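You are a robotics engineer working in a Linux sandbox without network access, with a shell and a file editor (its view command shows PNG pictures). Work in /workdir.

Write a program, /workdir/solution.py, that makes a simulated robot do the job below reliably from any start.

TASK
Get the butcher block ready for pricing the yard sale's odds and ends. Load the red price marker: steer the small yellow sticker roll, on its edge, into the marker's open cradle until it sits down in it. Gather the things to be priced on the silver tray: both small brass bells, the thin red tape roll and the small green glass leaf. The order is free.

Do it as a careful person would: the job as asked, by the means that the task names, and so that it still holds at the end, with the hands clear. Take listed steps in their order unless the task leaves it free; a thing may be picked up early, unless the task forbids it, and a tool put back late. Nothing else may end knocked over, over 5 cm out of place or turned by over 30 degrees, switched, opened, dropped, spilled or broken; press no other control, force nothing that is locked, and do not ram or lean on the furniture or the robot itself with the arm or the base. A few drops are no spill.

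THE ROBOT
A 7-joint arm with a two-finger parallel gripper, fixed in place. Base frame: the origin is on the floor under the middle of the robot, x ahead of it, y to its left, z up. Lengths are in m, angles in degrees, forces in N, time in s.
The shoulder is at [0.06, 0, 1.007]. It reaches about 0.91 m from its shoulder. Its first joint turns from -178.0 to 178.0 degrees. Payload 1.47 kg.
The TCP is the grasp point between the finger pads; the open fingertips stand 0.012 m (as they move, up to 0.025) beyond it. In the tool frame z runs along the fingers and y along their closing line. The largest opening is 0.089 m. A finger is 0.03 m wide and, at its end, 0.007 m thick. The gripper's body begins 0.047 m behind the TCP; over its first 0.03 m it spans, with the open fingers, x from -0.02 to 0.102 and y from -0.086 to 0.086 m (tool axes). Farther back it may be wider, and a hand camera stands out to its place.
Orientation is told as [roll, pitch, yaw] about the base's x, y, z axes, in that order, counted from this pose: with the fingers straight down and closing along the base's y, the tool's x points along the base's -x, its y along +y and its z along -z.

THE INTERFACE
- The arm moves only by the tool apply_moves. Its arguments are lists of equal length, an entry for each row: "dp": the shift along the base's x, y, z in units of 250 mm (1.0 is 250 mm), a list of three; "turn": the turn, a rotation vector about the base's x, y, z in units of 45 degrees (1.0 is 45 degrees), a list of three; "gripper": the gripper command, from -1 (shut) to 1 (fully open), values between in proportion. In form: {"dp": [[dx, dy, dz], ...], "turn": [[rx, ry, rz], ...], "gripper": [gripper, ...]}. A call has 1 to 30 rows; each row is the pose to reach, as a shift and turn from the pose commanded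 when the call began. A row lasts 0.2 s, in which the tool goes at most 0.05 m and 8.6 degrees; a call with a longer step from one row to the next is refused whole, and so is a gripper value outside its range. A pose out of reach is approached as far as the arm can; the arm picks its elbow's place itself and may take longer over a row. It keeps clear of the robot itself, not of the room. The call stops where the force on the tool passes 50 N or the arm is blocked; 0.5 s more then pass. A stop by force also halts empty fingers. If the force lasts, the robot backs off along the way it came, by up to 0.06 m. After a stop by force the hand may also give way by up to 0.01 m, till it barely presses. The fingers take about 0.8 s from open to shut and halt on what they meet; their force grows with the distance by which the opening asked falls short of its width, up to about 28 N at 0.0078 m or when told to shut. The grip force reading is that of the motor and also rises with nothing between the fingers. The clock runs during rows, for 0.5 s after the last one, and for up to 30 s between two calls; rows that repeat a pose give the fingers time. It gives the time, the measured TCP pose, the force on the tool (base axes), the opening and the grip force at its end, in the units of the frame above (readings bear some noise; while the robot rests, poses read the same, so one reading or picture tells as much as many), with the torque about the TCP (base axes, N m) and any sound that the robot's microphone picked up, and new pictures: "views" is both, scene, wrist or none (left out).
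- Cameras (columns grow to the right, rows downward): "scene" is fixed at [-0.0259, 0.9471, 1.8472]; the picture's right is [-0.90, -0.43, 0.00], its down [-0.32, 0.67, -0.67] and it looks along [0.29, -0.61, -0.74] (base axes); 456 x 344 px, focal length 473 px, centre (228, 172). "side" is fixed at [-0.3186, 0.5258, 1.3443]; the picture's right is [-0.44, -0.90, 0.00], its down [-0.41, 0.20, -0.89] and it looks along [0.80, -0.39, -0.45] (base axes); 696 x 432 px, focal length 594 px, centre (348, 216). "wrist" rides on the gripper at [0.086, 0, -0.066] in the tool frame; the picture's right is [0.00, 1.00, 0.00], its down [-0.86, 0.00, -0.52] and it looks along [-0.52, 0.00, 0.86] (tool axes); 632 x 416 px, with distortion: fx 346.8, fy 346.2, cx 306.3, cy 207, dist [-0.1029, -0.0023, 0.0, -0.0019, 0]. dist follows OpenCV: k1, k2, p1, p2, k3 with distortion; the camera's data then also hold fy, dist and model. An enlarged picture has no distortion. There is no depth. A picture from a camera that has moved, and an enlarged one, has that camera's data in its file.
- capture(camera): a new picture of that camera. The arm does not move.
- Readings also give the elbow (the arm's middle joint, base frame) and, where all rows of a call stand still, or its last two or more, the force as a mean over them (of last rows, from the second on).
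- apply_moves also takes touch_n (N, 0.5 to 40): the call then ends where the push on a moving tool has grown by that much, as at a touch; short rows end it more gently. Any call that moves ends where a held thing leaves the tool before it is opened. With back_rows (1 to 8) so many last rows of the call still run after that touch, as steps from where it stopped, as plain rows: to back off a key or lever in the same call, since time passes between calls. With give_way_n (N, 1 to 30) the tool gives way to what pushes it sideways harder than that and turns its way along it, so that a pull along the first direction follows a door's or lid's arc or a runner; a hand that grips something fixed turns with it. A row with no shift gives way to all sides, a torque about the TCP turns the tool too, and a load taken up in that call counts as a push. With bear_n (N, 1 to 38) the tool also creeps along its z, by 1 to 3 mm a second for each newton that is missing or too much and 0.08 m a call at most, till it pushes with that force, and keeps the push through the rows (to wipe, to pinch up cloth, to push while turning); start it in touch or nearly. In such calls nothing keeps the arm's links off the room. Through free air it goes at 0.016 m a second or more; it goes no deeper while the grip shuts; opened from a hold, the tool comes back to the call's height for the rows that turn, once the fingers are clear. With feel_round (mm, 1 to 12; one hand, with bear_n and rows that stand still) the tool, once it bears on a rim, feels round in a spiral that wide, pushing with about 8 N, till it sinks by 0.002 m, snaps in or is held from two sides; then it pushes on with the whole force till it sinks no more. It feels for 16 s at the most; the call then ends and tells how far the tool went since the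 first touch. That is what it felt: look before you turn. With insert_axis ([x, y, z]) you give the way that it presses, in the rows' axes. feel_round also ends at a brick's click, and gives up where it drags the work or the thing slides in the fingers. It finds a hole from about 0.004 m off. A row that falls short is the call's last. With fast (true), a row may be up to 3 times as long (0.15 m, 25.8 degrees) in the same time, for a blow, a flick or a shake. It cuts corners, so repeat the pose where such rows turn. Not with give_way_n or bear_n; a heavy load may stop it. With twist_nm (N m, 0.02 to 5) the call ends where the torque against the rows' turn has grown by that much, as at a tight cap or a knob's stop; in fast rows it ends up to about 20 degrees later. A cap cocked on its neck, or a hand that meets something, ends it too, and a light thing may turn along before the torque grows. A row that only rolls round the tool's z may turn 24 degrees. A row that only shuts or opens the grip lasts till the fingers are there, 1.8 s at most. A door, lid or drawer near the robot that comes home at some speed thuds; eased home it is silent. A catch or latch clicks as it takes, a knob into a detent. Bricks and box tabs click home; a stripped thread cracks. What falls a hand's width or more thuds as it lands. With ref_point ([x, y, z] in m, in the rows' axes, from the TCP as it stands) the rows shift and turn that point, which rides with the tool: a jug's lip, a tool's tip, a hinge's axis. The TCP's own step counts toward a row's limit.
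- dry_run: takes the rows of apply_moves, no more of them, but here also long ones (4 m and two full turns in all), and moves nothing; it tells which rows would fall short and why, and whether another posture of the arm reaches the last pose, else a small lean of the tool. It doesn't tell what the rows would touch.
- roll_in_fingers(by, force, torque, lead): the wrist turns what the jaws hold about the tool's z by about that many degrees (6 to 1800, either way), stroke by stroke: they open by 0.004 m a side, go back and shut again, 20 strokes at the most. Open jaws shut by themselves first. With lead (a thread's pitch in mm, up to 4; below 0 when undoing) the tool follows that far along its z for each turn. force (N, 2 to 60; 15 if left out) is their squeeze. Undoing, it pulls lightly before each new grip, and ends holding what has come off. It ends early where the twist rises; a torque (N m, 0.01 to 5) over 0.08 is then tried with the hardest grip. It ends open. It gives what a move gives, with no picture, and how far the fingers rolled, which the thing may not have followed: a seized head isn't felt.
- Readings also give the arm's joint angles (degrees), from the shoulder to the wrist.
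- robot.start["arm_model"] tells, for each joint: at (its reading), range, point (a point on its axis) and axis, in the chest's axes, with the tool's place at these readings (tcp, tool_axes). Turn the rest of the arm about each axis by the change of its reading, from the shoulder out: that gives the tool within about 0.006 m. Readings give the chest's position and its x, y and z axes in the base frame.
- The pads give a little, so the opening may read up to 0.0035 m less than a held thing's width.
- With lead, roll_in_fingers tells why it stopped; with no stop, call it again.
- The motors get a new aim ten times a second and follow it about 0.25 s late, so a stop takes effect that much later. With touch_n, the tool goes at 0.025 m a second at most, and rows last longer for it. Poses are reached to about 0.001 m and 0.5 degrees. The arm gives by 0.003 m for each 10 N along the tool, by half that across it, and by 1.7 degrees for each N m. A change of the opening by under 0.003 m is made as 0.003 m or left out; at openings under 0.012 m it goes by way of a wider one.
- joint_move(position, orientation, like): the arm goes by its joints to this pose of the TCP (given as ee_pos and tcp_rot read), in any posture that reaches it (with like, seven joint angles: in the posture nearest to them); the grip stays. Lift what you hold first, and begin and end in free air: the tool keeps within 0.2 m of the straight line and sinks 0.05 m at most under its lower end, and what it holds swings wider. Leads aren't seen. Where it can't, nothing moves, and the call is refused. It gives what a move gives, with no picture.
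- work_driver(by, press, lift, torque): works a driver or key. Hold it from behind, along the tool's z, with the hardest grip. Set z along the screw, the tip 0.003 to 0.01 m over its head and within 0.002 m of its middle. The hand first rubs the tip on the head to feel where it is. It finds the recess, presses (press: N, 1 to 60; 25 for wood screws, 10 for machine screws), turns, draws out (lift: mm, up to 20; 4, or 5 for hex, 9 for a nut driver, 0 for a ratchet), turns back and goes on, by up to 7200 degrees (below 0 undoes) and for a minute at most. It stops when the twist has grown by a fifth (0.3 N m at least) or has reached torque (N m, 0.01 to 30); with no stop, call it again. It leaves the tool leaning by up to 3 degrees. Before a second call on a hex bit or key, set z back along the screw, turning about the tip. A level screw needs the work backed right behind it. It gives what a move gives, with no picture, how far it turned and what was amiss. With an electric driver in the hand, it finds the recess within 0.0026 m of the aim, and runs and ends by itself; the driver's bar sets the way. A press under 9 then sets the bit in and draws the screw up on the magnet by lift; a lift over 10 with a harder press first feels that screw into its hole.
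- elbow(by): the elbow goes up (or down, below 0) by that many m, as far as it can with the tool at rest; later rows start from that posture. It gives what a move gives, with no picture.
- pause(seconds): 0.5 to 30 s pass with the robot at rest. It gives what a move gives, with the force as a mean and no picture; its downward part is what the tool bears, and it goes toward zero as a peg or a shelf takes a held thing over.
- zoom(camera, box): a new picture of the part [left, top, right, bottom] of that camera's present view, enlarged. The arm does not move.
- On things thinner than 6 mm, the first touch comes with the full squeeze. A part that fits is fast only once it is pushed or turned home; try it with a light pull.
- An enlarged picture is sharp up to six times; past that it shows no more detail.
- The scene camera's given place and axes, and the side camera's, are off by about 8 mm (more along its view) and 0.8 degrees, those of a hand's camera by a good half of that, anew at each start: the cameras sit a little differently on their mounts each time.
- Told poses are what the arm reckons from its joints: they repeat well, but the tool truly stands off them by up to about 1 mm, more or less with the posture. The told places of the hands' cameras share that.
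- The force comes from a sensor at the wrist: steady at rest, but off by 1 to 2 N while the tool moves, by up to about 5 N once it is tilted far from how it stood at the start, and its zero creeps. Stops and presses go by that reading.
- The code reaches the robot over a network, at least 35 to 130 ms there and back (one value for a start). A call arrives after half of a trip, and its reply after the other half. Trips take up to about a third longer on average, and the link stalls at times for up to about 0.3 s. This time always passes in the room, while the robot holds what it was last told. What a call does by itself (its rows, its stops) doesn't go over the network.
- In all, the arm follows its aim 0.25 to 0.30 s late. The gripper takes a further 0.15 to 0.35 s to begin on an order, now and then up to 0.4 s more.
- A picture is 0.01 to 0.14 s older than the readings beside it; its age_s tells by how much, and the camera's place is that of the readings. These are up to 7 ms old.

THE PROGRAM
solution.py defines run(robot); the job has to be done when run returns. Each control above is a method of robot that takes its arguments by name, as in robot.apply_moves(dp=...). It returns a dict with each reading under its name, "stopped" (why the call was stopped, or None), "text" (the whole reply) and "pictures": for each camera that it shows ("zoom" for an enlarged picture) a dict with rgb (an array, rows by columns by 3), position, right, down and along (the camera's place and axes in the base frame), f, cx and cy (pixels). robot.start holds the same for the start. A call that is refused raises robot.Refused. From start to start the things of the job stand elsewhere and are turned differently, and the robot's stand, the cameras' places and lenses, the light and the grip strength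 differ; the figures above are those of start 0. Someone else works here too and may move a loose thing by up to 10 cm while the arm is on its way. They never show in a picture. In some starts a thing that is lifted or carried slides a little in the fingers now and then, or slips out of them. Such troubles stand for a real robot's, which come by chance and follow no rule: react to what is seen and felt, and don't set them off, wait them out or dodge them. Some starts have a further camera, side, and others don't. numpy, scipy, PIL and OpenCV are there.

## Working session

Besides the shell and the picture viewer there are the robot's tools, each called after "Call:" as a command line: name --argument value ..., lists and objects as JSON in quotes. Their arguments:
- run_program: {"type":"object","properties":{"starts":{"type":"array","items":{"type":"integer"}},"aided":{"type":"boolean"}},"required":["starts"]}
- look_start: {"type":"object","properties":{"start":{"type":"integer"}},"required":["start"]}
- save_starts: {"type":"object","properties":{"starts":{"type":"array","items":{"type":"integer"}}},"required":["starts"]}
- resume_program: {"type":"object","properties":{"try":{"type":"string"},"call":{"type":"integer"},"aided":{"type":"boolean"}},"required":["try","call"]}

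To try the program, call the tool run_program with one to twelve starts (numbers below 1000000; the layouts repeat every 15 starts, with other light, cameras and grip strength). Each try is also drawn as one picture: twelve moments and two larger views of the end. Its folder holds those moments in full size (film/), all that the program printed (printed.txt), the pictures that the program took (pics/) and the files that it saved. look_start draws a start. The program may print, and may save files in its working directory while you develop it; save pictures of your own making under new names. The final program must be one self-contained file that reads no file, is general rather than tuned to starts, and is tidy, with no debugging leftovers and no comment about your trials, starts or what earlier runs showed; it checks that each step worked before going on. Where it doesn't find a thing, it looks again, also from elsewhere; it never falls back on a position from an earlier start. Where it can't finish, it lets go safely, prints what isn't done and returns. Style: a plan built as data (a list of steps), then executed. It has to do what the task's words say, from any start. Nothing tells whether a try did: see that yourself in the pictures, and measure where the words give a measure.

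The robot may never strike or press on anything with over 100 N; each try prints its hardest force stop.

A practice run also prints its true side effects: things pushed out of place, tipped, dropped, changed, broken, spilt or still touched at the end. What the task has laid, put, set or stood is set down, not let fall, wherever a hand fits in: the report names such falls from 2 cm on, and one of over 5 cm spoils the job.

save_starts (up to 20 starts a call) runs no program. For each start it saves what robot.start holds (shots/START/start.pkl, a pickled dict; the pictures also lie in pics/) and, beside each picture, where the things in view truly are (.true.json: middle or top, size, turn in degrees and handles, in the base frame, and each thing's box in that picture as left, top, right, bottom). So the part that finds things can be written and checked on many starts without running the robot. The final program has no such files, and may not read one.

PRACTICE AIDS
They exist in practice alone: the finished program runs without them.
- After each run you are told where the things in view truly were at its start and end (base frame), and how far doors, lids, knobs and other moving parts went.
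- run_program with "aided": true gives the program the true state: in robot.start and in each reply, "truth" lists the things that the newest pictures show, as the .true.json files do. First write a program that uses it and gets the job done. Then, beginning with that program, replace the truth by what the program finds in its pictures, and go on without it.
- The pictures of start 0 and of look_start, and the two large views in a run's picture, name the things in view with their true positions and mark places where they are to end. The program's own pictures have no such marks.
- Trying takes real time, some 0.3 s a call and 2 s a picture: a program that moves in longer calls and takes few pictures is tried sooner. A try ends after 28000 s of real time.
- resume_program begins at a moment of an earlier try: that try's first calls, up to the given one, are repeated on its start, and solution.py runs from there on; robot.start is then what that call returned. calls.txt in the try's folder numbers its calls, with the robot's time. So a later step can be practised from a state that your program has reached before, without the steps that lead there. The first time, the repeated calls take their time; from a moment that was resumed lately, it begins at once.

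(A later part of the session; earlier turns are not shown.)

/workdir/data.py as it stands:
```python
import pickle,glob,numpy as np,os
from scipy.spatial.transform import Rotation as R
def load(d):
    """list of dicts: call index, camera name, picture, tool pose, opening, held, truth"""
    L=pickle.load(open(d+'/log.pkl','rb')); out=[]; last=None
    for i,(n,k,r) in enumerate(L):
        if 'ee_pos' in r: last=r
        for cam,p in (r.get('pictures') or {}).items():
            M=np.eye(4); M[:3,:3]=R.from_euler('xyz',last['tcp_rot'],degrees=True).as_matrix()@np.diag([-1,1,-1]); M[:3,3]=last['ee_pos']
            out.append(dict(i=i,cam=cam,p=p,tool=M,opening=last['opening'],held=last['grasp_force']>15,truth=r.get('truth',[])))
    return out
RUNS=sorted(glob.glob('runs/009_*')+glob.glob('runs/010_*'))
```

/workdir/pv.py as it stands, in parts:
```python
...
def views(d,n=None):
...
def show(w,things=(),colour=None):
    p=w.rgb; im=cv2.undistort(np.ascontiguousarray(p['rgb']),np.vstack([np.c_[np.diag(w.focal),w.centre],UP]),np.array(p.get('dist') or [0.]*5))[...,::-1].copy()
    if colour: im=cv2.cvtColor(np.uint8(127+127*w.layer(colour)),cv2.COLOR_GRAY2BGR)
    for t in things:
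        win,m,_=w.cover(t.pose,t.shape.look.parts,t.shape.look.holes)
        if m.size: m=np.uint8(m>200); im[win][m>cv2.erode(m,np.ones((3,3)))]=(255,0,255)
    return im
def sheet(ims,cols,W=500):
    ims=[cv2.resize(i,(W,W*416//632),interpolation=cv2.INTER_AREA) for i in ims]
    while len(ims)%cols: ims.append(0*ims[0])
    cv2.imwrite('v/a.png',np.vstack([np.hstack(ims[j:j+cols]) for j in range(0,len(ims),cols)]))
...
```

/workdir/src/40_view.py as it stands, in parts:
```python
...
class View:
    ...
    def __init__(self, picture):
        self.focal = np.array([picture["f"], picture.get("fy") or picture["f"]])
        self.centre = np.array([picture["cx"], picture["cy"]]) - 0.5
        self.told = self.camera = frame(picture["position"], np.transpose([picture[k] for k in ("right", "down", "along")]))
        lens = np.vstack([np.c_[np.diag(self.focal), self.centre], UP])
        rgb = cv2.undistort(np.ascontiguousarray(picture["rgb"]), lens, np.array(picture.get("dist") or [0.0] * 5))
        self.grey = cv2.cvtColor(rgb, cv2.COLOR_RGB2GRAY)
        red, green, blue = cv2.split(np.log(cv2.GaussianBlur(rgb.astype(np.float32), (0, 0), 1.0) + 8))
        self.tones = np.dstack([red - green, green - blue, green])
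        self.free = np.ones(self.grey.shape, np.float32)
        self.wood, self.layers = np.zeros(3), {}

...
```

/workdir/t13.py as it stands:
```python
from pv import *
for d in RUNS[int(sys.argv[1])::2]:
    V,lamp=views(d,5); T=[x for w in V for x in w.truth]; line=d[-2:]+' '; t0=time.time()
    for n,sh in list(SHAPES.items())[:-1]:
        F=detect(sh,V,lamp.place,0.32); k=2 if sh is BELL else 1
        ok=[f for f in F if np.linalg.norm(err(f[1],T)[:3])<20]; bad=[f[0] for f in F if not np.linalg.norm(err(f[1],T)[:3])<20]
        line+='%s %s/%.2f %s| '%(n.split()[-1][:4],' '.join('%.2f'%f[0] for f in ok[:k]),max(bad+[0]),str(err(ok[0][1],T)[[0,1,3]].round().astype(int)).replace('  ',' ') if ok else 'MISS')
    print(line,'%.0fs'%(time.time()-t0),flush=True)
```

```bash
cd /workdir && cat src/10_arm.py && cat src/20_drive.py && cat fake.py allfake.sh
```

```text
# ---------------------------------------------------------------- the arm's shape and reach

SHOULDER = np.array([0.06, 0.0, 1.007])
LINKS = ((0, 0, 0), (-90, 0, 0), (90, 0, 0.293), (90, 0.0525, 0), (90, 0.0775, 0.3425),
         (90, 0, 0), (-90, 0.076, 0.097), (0, 0, 0.1498))
LOWEST_JOINTS = np.array([-150.0, -95, -90, 36, -110, -20, -163])
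HIGHEST_JOINTS = np.array([150.0, 95, 90, 157, 110, 118, 163])
SLACK = np.array([15.0, 12, 25, 5, 20, 12, 6])
JOINT_COST = np.array([1.0, 1.0, 0.8, 0.8, 0.4, 0.4, 0.2])
FULL_OPENING = 0.0888
TOOL = 7
CAPSULES = (
    (1, (0, 0, -0.01), (0, 0, 0.085), 0.052),
    (1, (0, -0.108, 0.09), (0, -0.108, 0), 0.052),
    (2, (0, 0, -0.15), (0, 0, -0.06), 0.048),
    (2, (0.022, 0.012, -0.032), (0.05, 0.027, 0), 0.048),
    (2, (0.0525, -0.005, 0), (0.0525, -0.07, 0), 0.048),
    (3, (0.026, -0.028, 0.068), (0.0775, -0.085, 0.068), 0.048),
    (3, (0.0775, -0.085, 0.034), (0.0775, -0.085, 0), 0.048),
    (3, (0.0775, -0.115, 0), (0.0775, -0.19, 0), 0.048),
    (4, (0, 0.012, -0.125), (0, 0.048, -0.07), 0.046),
    (4, (0, 0.049, -0.045), (0, 0.05, 0), 0.044),
    (4, (0, 0.008, -0.09), (0, 0.02, -0.045), 0.04),
    (5, (0, 0, 0.02), (0.076, -0.003, 0), 0.044),
    (5, (0.076, 0.025, 0), (0.076, 0.1, 0), 0.044),
    (TOOL, (0, -0.018, -0.125), (0, -0.018, -0.08), 0.038),
    (TOOL, (0, 0.018, -0.125), (0, 0.018, -0.08), 0.038),
    (TOOL, (-0.012, -0.036, -0.063), (-0.012, 0.036, -0.063), 0.02),
    (TOOL, (0.012, -0.036, -0.063), (0.012, 0.036, -0.063), 0.02),
    (TOOL, (-0.045, 0, -0.088), (-0.045, 0, -0.11), 0.026),
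    (TOOL, (0.05, 0, -0.11), (0.068, 0, -0.095), 0.016),
    (TOOL, (0.087, -0.005, -0.073), (0.087, 0.005, -0.073), 0.026),
)


def link_frames(joints):
    """Frames of the seven links and of the TCP, for each row of joint angles."""
    joints = np.atleast_2d(joints)
    angles = np.radians(np.c_[joints, np.zeros(len(joints))])
    angles[:, 3] = np.pi - angles[:, 3]
    frames = np.empty((len(joints), 8, 4, 4))
    pose = frame(SHOULDER)
    for i, (twist, a, d) in enumerate(LINKS):
        ct, st = np.cos(np.radians(twist)), np.sin(np.radians(twist))
        c, s = np.cos(angles[:, i]), np.sin(angles[:, i])
        step = np.tile([[0, 0, 0, a], [0, 0, -st, -st * d], [0, 0, ct, ct * d], [0, 0, 0, 1]],
                       (len(joints), 1, 1))
        step[:, :3, 0] = np.c_[c, s * ct, s * st]
        step[:, :3, 1] = np.c_[-s, c * ct, c * st]
        pose = frames[:, i] = pose @ step
    return frames


def tool_pose(joints):
    return link_frames(joints)[0, TOOL]


def solve(joints, goals, rounds=25, free=np.ones(7)):
    """Least joint motion to the goal poses, as the arm itself tracks; also which got there."""
    joints = np.array(joints, float, ndmin=2)
    for _ in range(rounds):
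        frames = link_frames(joints)
        tool = frames[:, TOOL]
        twist = Rotation.from_matrix(goals[..., :3, :3] @ tool[:, :3, :3].transpose(0, 2, 1))
        miss = np.c_[goals[..., :3, 3] - tool[:, :3, 3], twist.as_rotvec()]
        if np.abs(miss).max() < 1e-4:
            break
        axes = frames[:, :7, :3, 2] * (free * (1, 1, 1, -1, 1, 1, 1))[:, None]
        levers = tool[:, None, :3, 3] - frames[:, :7, :3, 3]
        rates = np.concatenate([np.cross(axes, levers), axes], axis=2)
        normal = rates.transpose(0, 2, 1) @ rates + 1e-5 * np.eye(6)
        step = np.degrees((rates @ np.linalg.solve(normal, miss[:, :, None]))[:, :, 0])
        joints += step / np.maximum(1, np.abs(step).max(axis=1, keepdims=True) / 20)
    return joints, np.abs(miss).max(axis=1) < 1e-3


def in_range(joints, slack=0.0):
    return ((joints > LOWEST_JOINTS - slack) & (joints < HIGHEST_JOINTS + slack)).all(axis=-1)


def postures(goals, swivels):
    """Joint angles for each goal pose with the upper arm turned by its swivel; also which are possible."""
    goals = np.asarray(goals)
    wrists = goals[:, :3, 3] - 0.25 * goals[:, :3, 2] - SHOULDER
    stretch = np.clip((np.linalg.norm(wrists, axis=1) - 0.3) / 0.42, 0, 1)
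    seeds = np.tile([0.0, 0, 0, 0, 0, 65, 0], (len(goals), 1))
    seeds[:, 0] = bearing(wrists.T) + swivels * (1 - 0.75 * stretch)
    seeds[:, 1], seeds[:, 2], seeds[:, 3] = 85 * stretch - 20, -swivels, 145 - 95 * stretch
    seeds[:, 4] = 0.7 * stretch * swivels
    level = link_frames(seeds)[:, TOOL, :3, :3].transpose(0, 2, 1) @ goals[:, :3, :3]
    seeds[:, 6] = bearing(level[:, :2, 0].T)
    joints, reached = solve(seeds, goals, free=np.arange(7) != 2)
    joints = wrap(joints)
    return joints, reached & in_range(joints)


def part_way(start, end, share):
    """The poses that share of the straight way from start to end."""
    spin = Rotation.from_matrix(end[..., :3, :3] @ np.swapaxes(start[..., :3, :3], -1, -2))
    poses = start + share * (end - start)
    poses[..., :3, :3] = Rotation.from_rotvec(share * spin.as_rotvec()).as_matrix() @ start[..., :3, :3]
    return poses


def tip_depth(opening):
    """How far the fingertips stand beyond the TCP: they swing on links 55 mm long."""
    return np.sqrt(0.055 ** 2 - (opening / 2 - 0.0089) ** 2) - 0.030


def arm_balls(opening, load=()):
    """The arm as rows of (link, x, y, z, radius), with balls for what it holds."""
    rows = []
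    for link, start, end, radius in CAPSULES:
        count = 2 + int(np.linalg.norm(np.subtract(end, start)) / (0.8 * radius))
        rows += [(link, *point, radius) for point in np.linspace(start, end, count)]
    tip = tip_depth(opening)
    for side in (-1, 1):
        for out, back, radius in ((0.024, 0.074, 0.019), (0.018, 0.054, 0.018), (0.007, 0.036, 0.016)):
            rows.append((TOOL, 0, side * (opening / 2 + out), tip - back, radius))
        rows += [(TOOL, x, side * (opening / 2 + 0.004), tip - back, 0.007)
                 for x in (-0.009, 0.009) for back in (0.007, 0.02)]
    return np.array(rows + [(TOOL, *ball) for ball in load])


class Cone:
    """An upright solid of revolution with a straight side."""

    def __init__(self, foot, top, radius, top_radius=None, middle=(0, 0)):
        self.middle, self.foot, self.top, self.radius = middle, foot, top, radius
        self.flare = 0.0 if top_radius is None else top_radius - radius

    def distance(self, points):
        out = np.hypot(points[..., 0] - self.middle[0], points[..., 1] - self.middle[1]) - self.radius
        up, height = points[..., 2] - self.foot, self.top - self.foot
        t = np.clip((out * self.flare + up * height) / (self.flare ** 2 + height ** 2), 0, 1)
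        side = np.hypot(out - t * self.flare, up - t * height)
        ends = np.maximum(-up, up - height)
        within = out < self.flare * np.clip(up / height, 0, 1)
        return np.where(within, np.maximum(ends, -side), side)


class Block:
    """A box, given by its ranges along x, y and z."""

    def __init__(self, *ranges):
        self.middle, self.half = np.mean(ranges, axis=1), np.ptp(ranges, axis=1) / 2
        self.corners = np.array(list(product(*ranges)))

    def distance(self, points):
        out = np.abs(points - self.middle) - self.half
        return np.linalg.norm(np.maximum(out, 0), axis=-1) + np.minimum(out.max(axis=-1), 0)


POST = Cone(0.7, 2.0, 0.045, middle=(-0.095, 0.17))
PEDESTAL = Cone(0.7, 1.05, 0.065, middle=SHOULDER)
WORK_SQUARE = 0.44


class Space:
    """Where the arm is free: its gap to the things, to a level below and to itself.

    The hand's gap to a low thing counts `ease` times its size: the hand would feel it, and it would not tip.
    The hand also keeps within a square round the lamp, since the room beyond the block is not known.
    """

    def __init__(self, things, level, balls, ease=2.0):
        self.things, self.level, self.ease = things, level, ease
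        self.links, self.balls = balls[:, 0].astype(int), balls[:, 1:]

    def gaps(self, joints, fence=None):
        """The least gap for each row of joint angles; none where the TCP is beyond a plane of the fence."""
        frames = link_frames(joints)
        carriers = frames[:, self.links]
        points = (carriers[..., :3, :3] @ self.balls[:, :3, None])[..., 0] + carriers[..., :3, 3]
        radii, hand = self.balls[:, 3], self.links == TOOL
        near, far = self.links <= 2, (self.links >= 5) & (radii > 0.017)
        between = np.linalg.norm(points[:, near, None] - points[:, None, far], axis=-1)
        gaps = [self.ease * (points[..., 2] - self.level - radii),
                POST.distance(points) - radii - 0.01,
                PEDESTAL.distance(points[:, far]) - radii[far] - 0.01,
                (between - radii[near, None]).min(axis=1) - radii[far] - 0.01]
        low = hand | ((points[..., 2] - radii).min(axis=0) < TABLE + 0.17)
        for thing in self.things:
            parts, ease = (slice(None), 1) if thing.shape.tall else (low, self.ease)
            gap = thing.distance(points[:, parts]) - radii[parts]
            gaps.append(np.where(hand[parts], ease * gap, gap - 0.012))
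            if thing.shape.tall:
                out = np.abs(points[:, hand, :2] - thing.place[:2]).max(axis=-1)
                gaps.append(self.ease * (WORK_SQUARE - out - radii[hand]))
        if fence is not None:
            gaps.append(-np.sign(frames[:, TOOL, :, 3] @ fence.T))
        return np.min([part.min(axis=1) for part in gaps], axis=0)

    def hop_gap(self, start, end):
        count = 2 + int(effort(start, end) / 1.5)
        return self.gaps(np.linspace(start, end, count)).min()

    def glide_gaps(self, joints, ends):
        """Least gap, and last joint angles, of straight tool moves from each row of joints."""
        joints = np.atleast_2d(joints)
        starts = link_frames(joints)[:, TOOL]
        count = 1 + int(np.abs((ends - starts)[:, :3] * [0.12, 0.12, 0.12, 1]).max() / 0.025)
        gap = np.full(len(joints), np.inf)
        for i in range(count):
            joints, reached = solve(joints, part_way(starts, ends, (i + 1) / count), 6)
            gap = np.where(reached & in_range(joints, SLACK), np.minimum(gap, self.gaps(joints)), -1)
        return gap, joints


def tightness(gap):
    return np.clip(1 - gap / 0.05, 0, None) ** 2


def effort(joints, others):
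    return np.linalg.norm((others - joints) * JOINT_COST, axis=-1)


class Route:
    """The search for a way between two postures that keeps a wanted gap, except close to its ends."""

    def __init__(self, space, start, goal, wanted, fence):
        self.space, self.ends, self.wanted, self.fence = space, np.array([start, goal]), wanted, fence
        self.end_gaps = space.gaps(self.ends) - 0.004

    def free_part(self, start, end):
        """The postures on the straight way from start to end, as far as it is free; and if all of it is."""
        line = np.linspace(start, end, 2 + int(effort(start, end) / 1.5))[1:]
        needed = (self.end_gaps + 0.04 * self.wanted * effort(line[:, None], self.ends)).min(axis=1)
        for first in range(0, len(line), 24):
            part = slice(first, first + 24)
            tight = self.space.gaps(line[part], self.fence) < np.minimum(needed[part], self.wanted)
            if tight.any():
                return line[:first + tight.argmax()], False
        return line, True

    def samples(self, count, rng):
        """Free postures to try: most with the fingers down and drawn in between the ends, some near an end."""
        def between(values, margin):
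            return rng.uniform(min(values) - margin, max(values) + margin, count)

        tools = link_frames(self.ends)[:, TOOL, :3, 3]
        outs = (tools - SHOULDER)[:, :2]
        reaches = 0.2 + rng.random(count) ** 1.3 * (np.linalg.norm(outs, axis=1).max() - 0.16)
        heights = rng.uniform(self.space.level + 0.04, max(TABLE + 0.19, tools[:, 2].max() + 0.04), count)
        goals = [hand_pose(SHOULDER * (1, 1, 0) + (reach, 0, height), 180, lean)
                 for reach, height, lean in zip(reaches, heights, rng.normal(-8, 14, count))]
        joints, reached = postures(goals, between([0, *-self.ends[:, 2]], 25))
        joints = np.tile(joints, (3, 1, 1))
        joints[..., 0] += [between(bearing(outs.T), 15) for _ in joints]
        joints[..., 6] = [between(self.ends[:, 6], 30) for _ in joints]
        near = self.ends[rng.integers(2, size=count // 2)] + rng.normal(size=(count // 2, 7)) * 8 / JOINT_COST
        joints = rng.permutation(np.vstack([*joints[:, reached], near]))
        return joints[in_range(joints, SLACK) & (self.space.gaps(joints, self.fence) > self.wanted)][:count // 2]

    def search(self, targets):
        """Grow a tree from either end towards the targets until the two meet."""
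        trees = [[[end]] for end in self.ends]
        for count, target in enumerate([self.ends[1], *targets]):
            tips = []
            for tree in trees[::-1 if count % 2 else 1]:
                branch = tree[np.argmin(effort(target, np.array([branch[-1] for branch in tree])))]
                line, arrived = self.free_part(branch[-1], target)
                line = line if arrived else line[:-2]
                tree += [branch + [joints] for joints in line[::-10]]
                if not len(line):
                    break
                target = line[-1]
                tips.append(branch + [target])
            if len(tips) == 2 and arrived:
                first, second = tips[::-1 if count % 2 else 1]
                return first + second[-2::-1]
        return None

    def shorten(self, way, rng):
        """Cut the way's corners, and draw the remaining ones in."""
        for _ in range(4):
            way = self.skipping(way)
            for i in list(range(1, len(way) - 1)) * 6:
                straight = way[i - 1] + rng.uniform(0.2, 0.8) * (way[i + 1] - way[i - 1])
                corner = way[i] + rng.random(7) ** 2 * (straight - way[i])
                if self.free_part(way[i - 1], corner)[1] and self.free_part(corner, way[i + 1])[1]:
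                    way[i] = corner
        return self.skipping(way)[1:]

    def skipping(self, way):
        kept, i = way[:1], 0
        while i < len(way) - 1:
            i = next(j for j in range(len(way) - 1, i, -1) if j == i + 1 or self.free_part(way[i], way[j])[1])
            kept.append(way[i])
        return kept


def find_path(space, start, goal, rng, ground=None):
    """Joint waypoints from start to goal with as wide a gap as can be had, or None.

    With points on the ground given, the TCP stays low and between them where it can.
    """
    fence = None
    if ground is not None:
        tools = link_frames([start, goal])[:, TOOL, :3, 3]
        outline = ConvexHull(np.vstack([ground, tools[:, :2]])).equations - (0, 0, 0.015)
        fence = np.vstack([np.insert(outline, 2, 0, axis=1), (0, 0, 1, -max(TABLE + 0.17, *tools[:, 2]) - 0.02)])
    for wanted, count, bounds in ((0.04, 400, fence), (0.028, 1000, fence), (0.018, 2500, fence), (0.018, 4000, None)):
        route = Route(space, start, goal, wanted, bounds)
        way = route.search(route.samples(count, rng))
        if way:
            return route.shorten(way, rng)
    return None


def hops(start, way):
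    """The way cut into pieces short enough for one joint move each."""
    pieces = []
    for begin, end in zip([start] + way, way):
        count = 1 + int(effort(begin, end) / 40)
        pieces += list(np.linspace(begin, end, count + 1)[1:])
    return pieces


# ---------------------------------------------------------------- driving the arm

class Arm:
    """The robot's controls, with the newest readings and the pose last commanded."""

    def __init__(self, robot):
        self.robot, self.command = robot, 1.0
        self.note(robot.start)

    def note(self, reply, aim=None):
        self.joints = np.array(reply["joint angles"])
        self.opening, self.force = reply["opening"], np.array(reply["force"])
        axes = Rotation.from_euler("xyz", reply["tcp_rot"], degrees=True).as_matrix()
        self.pose = frame(reply["ee_pos"], axes @ HAND_DOWN)
        stopped = reply["stopped"]
        arrived = aim is not None and not stopped and apart(aim, self.pose) < 0.004
        self.aim = aim if arrived else self.pose
        return stopped

    def glide(self, end, step=0.03, **options):
        """Move the tool in a straight line; returns why it was stopped, if it was."""
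        shift = end[:3, 3] - self.aim[:3, 3]
        spin = Rotation.from_matrix(end[:3, :3] @ self.aim[:3, :3].T).as_rotvec(degrees=True)
        count = int(np.clip(np.ceil(max(np.linalg.norm(shift) / step, np.linalg.norm(spin) / 6)), 1, 30))
        shares = np.arange(1, count + 1)[:, None] / count
        reply = self.robot.apply_moves(dp=(shares * shift / 0.25).tolist(), turn=(shares * spin / 45).tolist(),
                                       gripper=[self.command] * count, **options)
        return self.note(reply, end)

    def grip(self, opening):
        self.command = float(np.clip(2 * opening / FULL_OPENING - 1, -1, 1))
        reply = self.robot.apply_moves(dp=[[0, 0, 0]] * 2, turn=[[0, 0, 0]] * 2, gripper=[self.command] * 2)
        return self.note(reply, self.aim)

    def hop(self, joints):
        """Move joint by joint; where the robot refuses that, the tool glides there."""
        pose = tool_pose(joints)
        angles = Rotation.from_matrix(pose[:3, :3] @ HAND_DOWN).as_euler("xyz", degrees=True)
        try:
            reply = self.robot.joint_move(position=pose[:3, 3].tolist(), orientation=angles.tolist(),
                                          like=joints.tolist())
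        except self.robot.Refused:
            return self.glide(pose)
        return self.note(reply, pose)


# kinematic stand-in for the robot: checks the planning without the simulator
import sys,pickle,json,time,copy
src=open('solution.py').read(); G={}; exec(compile(src,'solution.py','exec'),G); globals().update({k:v for k,v in G.items() if not k.startswith('__')})
class Fake:
    class Refused(Exception): pass
    def __init__(s,i):
        s.start=pickle.load(open(f'shots/{i}/start.pkl','rb')); T={}
        for c in ['scene','wrist','side']:
            for t in json.load(open(f'shots/{i}/pics/000_{c}.true.json'))['things']: T[t['name'],tuple(t.get('centre',t.get('top',[])))]=t
        s.T=list(T.values()); lamp=[t for t in s.T if t['name']=='wavy table lamp'][0]
        if not any(t['name']=='clock box' for t in s.T): s.T.append(dict(name='clock box',centre=list(lamp['centre']+turn(UP,lamp['yaw'])@[.121,.115,0]),yaw=lamp['yaw']+62))
        if not any(t['name']=='masking tape roll' for t in s.T): s.T.append(dict(name='masking tape roll',centre=[t for t in s.T if 'electrical' in t['name']][0]['centre'],yaw=0))
        s.start['truth']=s.T; s.q=np.array(s.start['joint angles']); s.w=0.0888; s.t=0; s.n=0; s.held=None; s.cmd=1; s.least=1; s.lamp=Thing(LAMP,(*lamp['centre'][:2],TABLE,0))
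    def rep(s):
        P=tool_pose(s.q); s.n+=1
        if s.held: t,h,z=s.held; M=P@h; t['centre']=list(M[:3,3]); t['yaw']=bearing(M[:2,0]); t['foot_top_z']=[M[2,3]-z,0]
        return {'stopped':None,'text':'','t':s.t,'ee_pos':list(P[:3,3].round(4)),'tcp_rot':list(Rotation.from_matrix(P[:3,:3]@HAND_DOWN).as_euler('xyz',degrees=True).round(2)),'force':[0,0,0],'opening':s.w,'grasp_force':0,'joint angles':list(s.q)}
    def joint_move(s,position,orientation,like):
        g=Space([s.lamp],0,arm_balls(s.w)).hop_gap(s.q,np.array(like)); s.least=min(s.least,g); s.q=np.array(like); s.t+=1.5; return s.rep()
    def apply_moves(s,dp,turn,gripper,touch_n=None):
        P=tool_pose(s.q); floor=None
        for d,r in zip(dp,turn):
            if touch_n and np.linalg.norm(dp[0])*.25<0.0013 and np.linalg.norm(d)*.25>0.0125: break
            s.q=solve(s.q,frame(P[:3,3]+np.array(d)*.25,Rotation.from_rotvec(np.array(r)*45,degrees=True).as_matrix()@P[:3,:3]))[0][0]
        s.t+=0.5+max(0.2*len(dp),np.linalg.norm(dp[-1])*10 if touch_n else 0)
        if gripper[-1]!=s.cmd:
            s.cmd=gripper[-1]; s.w=(s.cmd+1)/2*.0888; s.held=None; s.t+=0.7
            if s.cmd==-1:
                W={'price sticker roll':.03,'electrical tape roll':.016,'leaf suncatcher':.05,'small brass bell':.029}
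                t=min([t for t in s.T if t['name'] in W],key=lambda t:np.linalg.norm(t['centre']-P[:3,3])); s.w=W[t['name']]
                s.held=t,np.linalg.inv(P)@frame(t['centre'],G['turn'](UP,t['yaw'])),t['centre'][2]-t['foot_top_z'][0]
                print('    grasp',t['name'],'yaw %.0f lean %.0f'%(bearing(-P[:2,0]),np.degrees(np.arccos(-P[2,2]))),s.q.round())
        return s.rep()
    def capture(s,camera): return {'truth':copy.deepcopy(s.T),'pictures':{camera:{'position':placed(tool_pose(s.q),EYE)}}}
def spy_path(space,a,b,rng,ground,orig=G['find_path']):
    t=time.time(); w=orig(space,a,b,rng,ground)
    if w is None or VERB: print('    path',a.round(),b.round(),'ends',space.gaps([a,b]).round(3),'->',w and [round(float(space.hop_gap(x,y)),3) for x,y in zip([a]+w,w)],'%.1fs'%(time.time()-t))
    return w
G['find_path']=spy_path
import os; VERB=os.environ.get('V')
if __name__=='__main__':
  for i in map(int,sys.argv[1:]):
    print('== start',i); f=Fake(i); t=time.time(); work(f); print('robot time %.0f calls %d least lamp gap %.3f cpu %.0f'%(f.t,f.n,f.least,time.time()-t))
(OMP_NUM_THREADS=1 python3 fake.py 0 1 2 3 4 5 6 7 > v/f1.txt 2>&1 &  OMP_NUM_THREADS=1 python3 fake.py 8 9 10 11 12 13 14 > v/f2.txt 2>&1; wait); cat v/f1.txt v/f2.txt | grep -v "^STEP\|^found\|^DONE" | sed 's/ *grasp.* \(.*\) yaw \(.*\) lean \([0-9]*\).*/\1 \2\/\3;/; s/  */ /g' | awk '{printf "%s ", $0} /robot time/{print ""}' | cut -c1-520
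```

```bash
cd /workdir && sed -i 's/np.array(picture.get("dist") or \[0.0\] \* 5))/picture.get("dist"))/' src/40_view.py && sed -i "s/np.array(p.get('dist') or \[0.\]\*5))/p.get('dist'))/" pv.py && python3 -c "
from data import *
L=load(RUNS[0])
for v in L[:4]: print(v['cam'],{k:(x if k!='rgb' else x.shape) for k,x in v['p'].items()})
" && (OMP_NUM_THREADS=1 python3 t13.py 0 > /tmp/a0.txt 2>&1 & OMP_NUM_THREADS=1 python3 t13.py 1 > /tmp/a1.txt 2>&1; wait; cat /tmp/a0.txt /tmp/a1.txt)
```

```text
scene {'position': array([0.2326, 0.8429, 1.539 ]), 'right': array([-0.9633, -0.2685,  0.    ]), 'down': array([-0.1766,  0.6335, -0.7534]), 'along': array([ 0.2023, -0.7257, -0.6576]), 'f': 368.6, 'cx': 228.0, 'cy': 172.0, 'age_s': 0.137, 'rgb': (344, 456, 3)}
wrist {'position': array([0.2311, 0.0421, 1.2411]), 'right': array([2.0e-04, 1.0e+00, 2.3e-03]), 'down': array([ 0.856 , -0.0013,  0.5169]), 'along': array([ 0.5169,  0.0019, -0.856 ]), 'f': 346.8, 'cx': 306.3, 'cy': 207.0, 'fy': 346.2, 'dist': array([-0.1029, -0.0023,  0.    , -0.0019,  0.    ]), 'model': 'radial', 'age_s': 0.108, 'rgb': (416, 632, 3)}
side {'position': array([0.8612, 0.8594, 1.3029]), 'right': array([-0.8682,  0.4962,  0.    ]), 'down': array([ 0.2284,  0.3997, -0.8877]), 'along': array([-0.4404, -0.7707, -0.4604]), 'f': 480.7, 'cx': 348.0, 'cy': 216.0, 'age_s': 0.133, 'rgb': (432, 696, 3)}
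wrist {'position': array([ 0.6959, -0.0255,  1.2215]), 'right': array([ 0.866 , -0.5001, -0.0024]), 'down': array([-0.4947, -0.8561, -0.1497]), 'along': array([ 0.0728,  0.1308, -0.9887]), 'f': 346.8, 'cx': 306.3, 'cy': 207.0, 'fy': 346.2, 'dist': array([-0.1029, -0.0023,  0.    , -0.0019,  0.    ]), 'model': 'radial', 'age_s': 0.108, 'rgb': (416, 632, 3)}
17 lamp 0.72/0.22 [-2 4 0]| cart 0.36/0.15 [4 0 0]| stac /0.11 MISS| mark 0.69/0.14 [0 2 0]| tray 0.78/0.21 [0 1 0]| roll 0.80/0.23 [0 1 0]| roll /0.13 MISS| leaf 0.78/0.00 [2 1 0]| bell 0.85 0.74/0.39 [1 1 0]|  8s
24 lamp 0.76/0.31 [0 2 0]| cart 0.39/0.09 [ 3 -1 1]| stac /0.11 MISS| mark 0.65/0.03 [2 1 0]| tray 0.72/0.20 [2 1 0]| roll 0.81/0.36 [2 1 1]| roll 0.86/0.11 [2 1 0]| leaf 0.78/0.00 [ 2 -1 0]| bell 0.77 0.76/0.28 [2 2 0]|  9s
30 lamp 0.67/0.17 [-1 2 0]| cart 0.53/0.26 [-2 -1 0]| stac 0.54/0.12 [ 4 -1 0]| mark 0.68/0.12 [0 1 0]| tray /0.26 MISS| roll 0.79/0.21 [0 1 0]| roll 0.88/0.13 [0 0 0]| leaf 0.71/0.04 [ 2 -1 0]| bell 0.78 0.73/0.39 [ 1 -1 0]|  8s
34 lamp 0.60/0.23 [-3 3 0]| cart 0.40/0.18 [0 1 1]| stac /0.12 MISS| mark 0.47/0.00 [0 4 1]| tray 0.82/0.19 [1 0 0]| roll 0.81/0.35 [ 0 -1 3]| roll /0.28 MISS| leaf 0.75/0.19 [ 0 -1 0]| bell 0.79 0.72/0.32 [1 0 0]|  9s
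36 lamp 0.63/0.17 [0 1 0]| cart 0.48/0.45 [0 0 2]| stac /0.09 MISS| mark 0.00/0.00 [ 0 -2 0]| tray 0.74/0.16 [ 1 -1 -1]| roll 0.85/0.19 [ 0 -1 0]| roll 0.00/0.07 [-1 0 0]| leaf 0.84/0.23 [ 0 -1 0]| bell 0.80 0.72/0.26 [-1 0 0]|  9s
38 lamp 0.65/0.19 [-2 1 0]| cart 0.52/0.18 [ 1 -1 -1]| stac /0.12 MISS| mark 0.63/0.10 [0 0 0]| tray 0.79/0.27 [ 1 -1 0]| roll 0.74/0.14 [ 0 -1 -1]| roll /0.16 MISS| leaf 0.81/0.02 [-1 -1 0]| bell 0.79 0.67/0.34 [ 0 -2 0]|  8s
41 lamp 0.70/0.25 [-1 1 0]| cart 0.47/0.12 [ 1 -1 1]| stac /0.10 MISS| mark 0.66/0.00 [ 1 1 -1]| tray 0.66/0.23 [0 0 0]| roll 0.84/0.29 [0 0 0]| roll 0.89/0.24 [0 0 0]| leaf 0.80/0.00 [ 1 -1 -1]| bell 0.80 0.70/0.31 [ 0 -1 0]|  8s
43 lamp 0.72/0.23 [0 1 0]| cart 0.34/0.00 [ 3 -1 0]| stac /0.10 MISS| mark 0.69/0.13 [2 1 0]| tray 0.72/0.26 [2 0 0]| roll 0.80/0.20 [2 0 1]| roll /0.12 MISS| leaf 0.78/0.00 [ 2 -3 0]| bell 0.80 0.70/0.32 [ 3 -1 0]|  8s
18 lamp 0.61/0.15 [-2 2 0]| cart 0.57/0.14 [3 0 0]| stac /0.19 MISS| mark 0.62/0.00 [0 2 0]| tray 0.61/0.30 [ 0 2 -1]| roll 0.80/0.35 [0 1 3]| roll 0.88/0.22 [0 1 0]| leaf 0.79/0.02 [2 0 1]| bell 0.77 0.76/0.31 [1 1 0]|  8s
29 lamp 0.62/0.26 [-3 2 0]| cart 0.42/0.00 [2 2 1]| stac /0.11 MISS| mark 0.65/0.00 [0 1 0]| tray 0.61/0.25 [ 0 -1 0]| roll 0.80/0.26 [0 0 1]| roll 0.88/0.14 [-1 1 0]| leaf 0.79/0.00 [0 2 1]| bell 0.77 0.70/0.28 [-1 1 0]|  9s
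31 lamp 0.62/0.21 [-2 3 0]| cart 0.53/0.08 [ 1 -1 -1]| stac /0.13 MISS| mark 0.67/0.17 [1 1 0]| tray /0.21 MISS| roll 0.74/0.22 [ 0 1 -1]| roll /0.19 MISS| leaf 0.82/0.00 [ 1 -1 0]| bell 0.83 0.80/0.34 [1 0 0]|  8s
35 lamp 0.71/0.25 [-2 1 0]| cart 0.51/0.14 [2 0 0]| stac /0.13 MISS| mark 0.65/0.00 [-1 2 0]| tray 0.77/0.29 [-1 0 0]| roll 0.83/0.37 [-1 0 1]| roll /0.16 MISS| leaf 0.80/0.06 [0 0 0]| bell 0.77 0.38/0.33 [ 0 -1 0]|  8s
37 lamp 0.64/0.18 [-2 1 0]| cart 0.40/0.00 [1 0 1]| stac /0.12 MISS| mark 0.68/0.00 [0 0 0]| tray 0.78/0.18 [0 0 0]| roll 0.81/0.21 [0 0 1]| roll /0.16 MISS| leaf 0.80/0.03 [ 0 -1 0]| bell 0.79 0.77/0.31 [ 0 -1 0]|  8s
40 lamp 0.70/0.24 [0 1 0]| cart 0.45/0.09 [ 2 -1 0]| stac /0.08 MISS| mark 0.64/0.00 [ 2 0 -1]| tray 0.62/0.22 [ 1 -1 1]| roll 0.83/0.32 [1 0 2]| roll 0.89/0.24 [1 0 0]| leaf 0.79/0.00 [ 2 -2 0]| bell 0.80 0.72/0.28 [ 2 -1 0]|  9s
42 lamp 0.66/0.16 [-4 3 0]| cart 0.39/0.21 [ 1 0 -1]| stac /0.13 MISS| mark /0.39 MISS| tray /0.22 MISS| roll 0.75/0.40 [-1 0 -2]| roll 0.88/0.10 [-1 0 0]| leaf 0.82/0.11 [-1 -2 0]| bell 0.83 0.78/0.37 [-1 -1 0]|  9s
51 lamp 0.69/0.22 [2 1 0]| cart 0.51/0.46 [ 2 -1 0]| stac /0.16 MISS| mark 0.58/0.20 [ 1 -1 0]| tray 0.74/0.19 [ 1 0 -1]| roll 0.84/0.26 [0 0 0]| roll 0.89/0.11 [-1 0 0]| leaf 0.84/0.00 [0 0 0]| bell 0.82 0.37/0.37 [ 0 -1 0]|  9s
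```

```bash
cd /workdir && cat > t14.py <<'E'
from pv import *
ims=[]
for k,colour in ((sys.argv[1],None),(sys.argv[1],sys.argv[2])):
    d=[r for r in RUNS if r.endswith('start'+k)][0]
    V,lamp=views(d,5)
    ims+=[show(w,[t for n,t in w.truth],colour) for w in V]+[np.zeros((416,632,3),np.uint8)]
sheet(ims,3,560)
E
python3 t14.py 31 "unlike wood"
```

```text
(no output)
```

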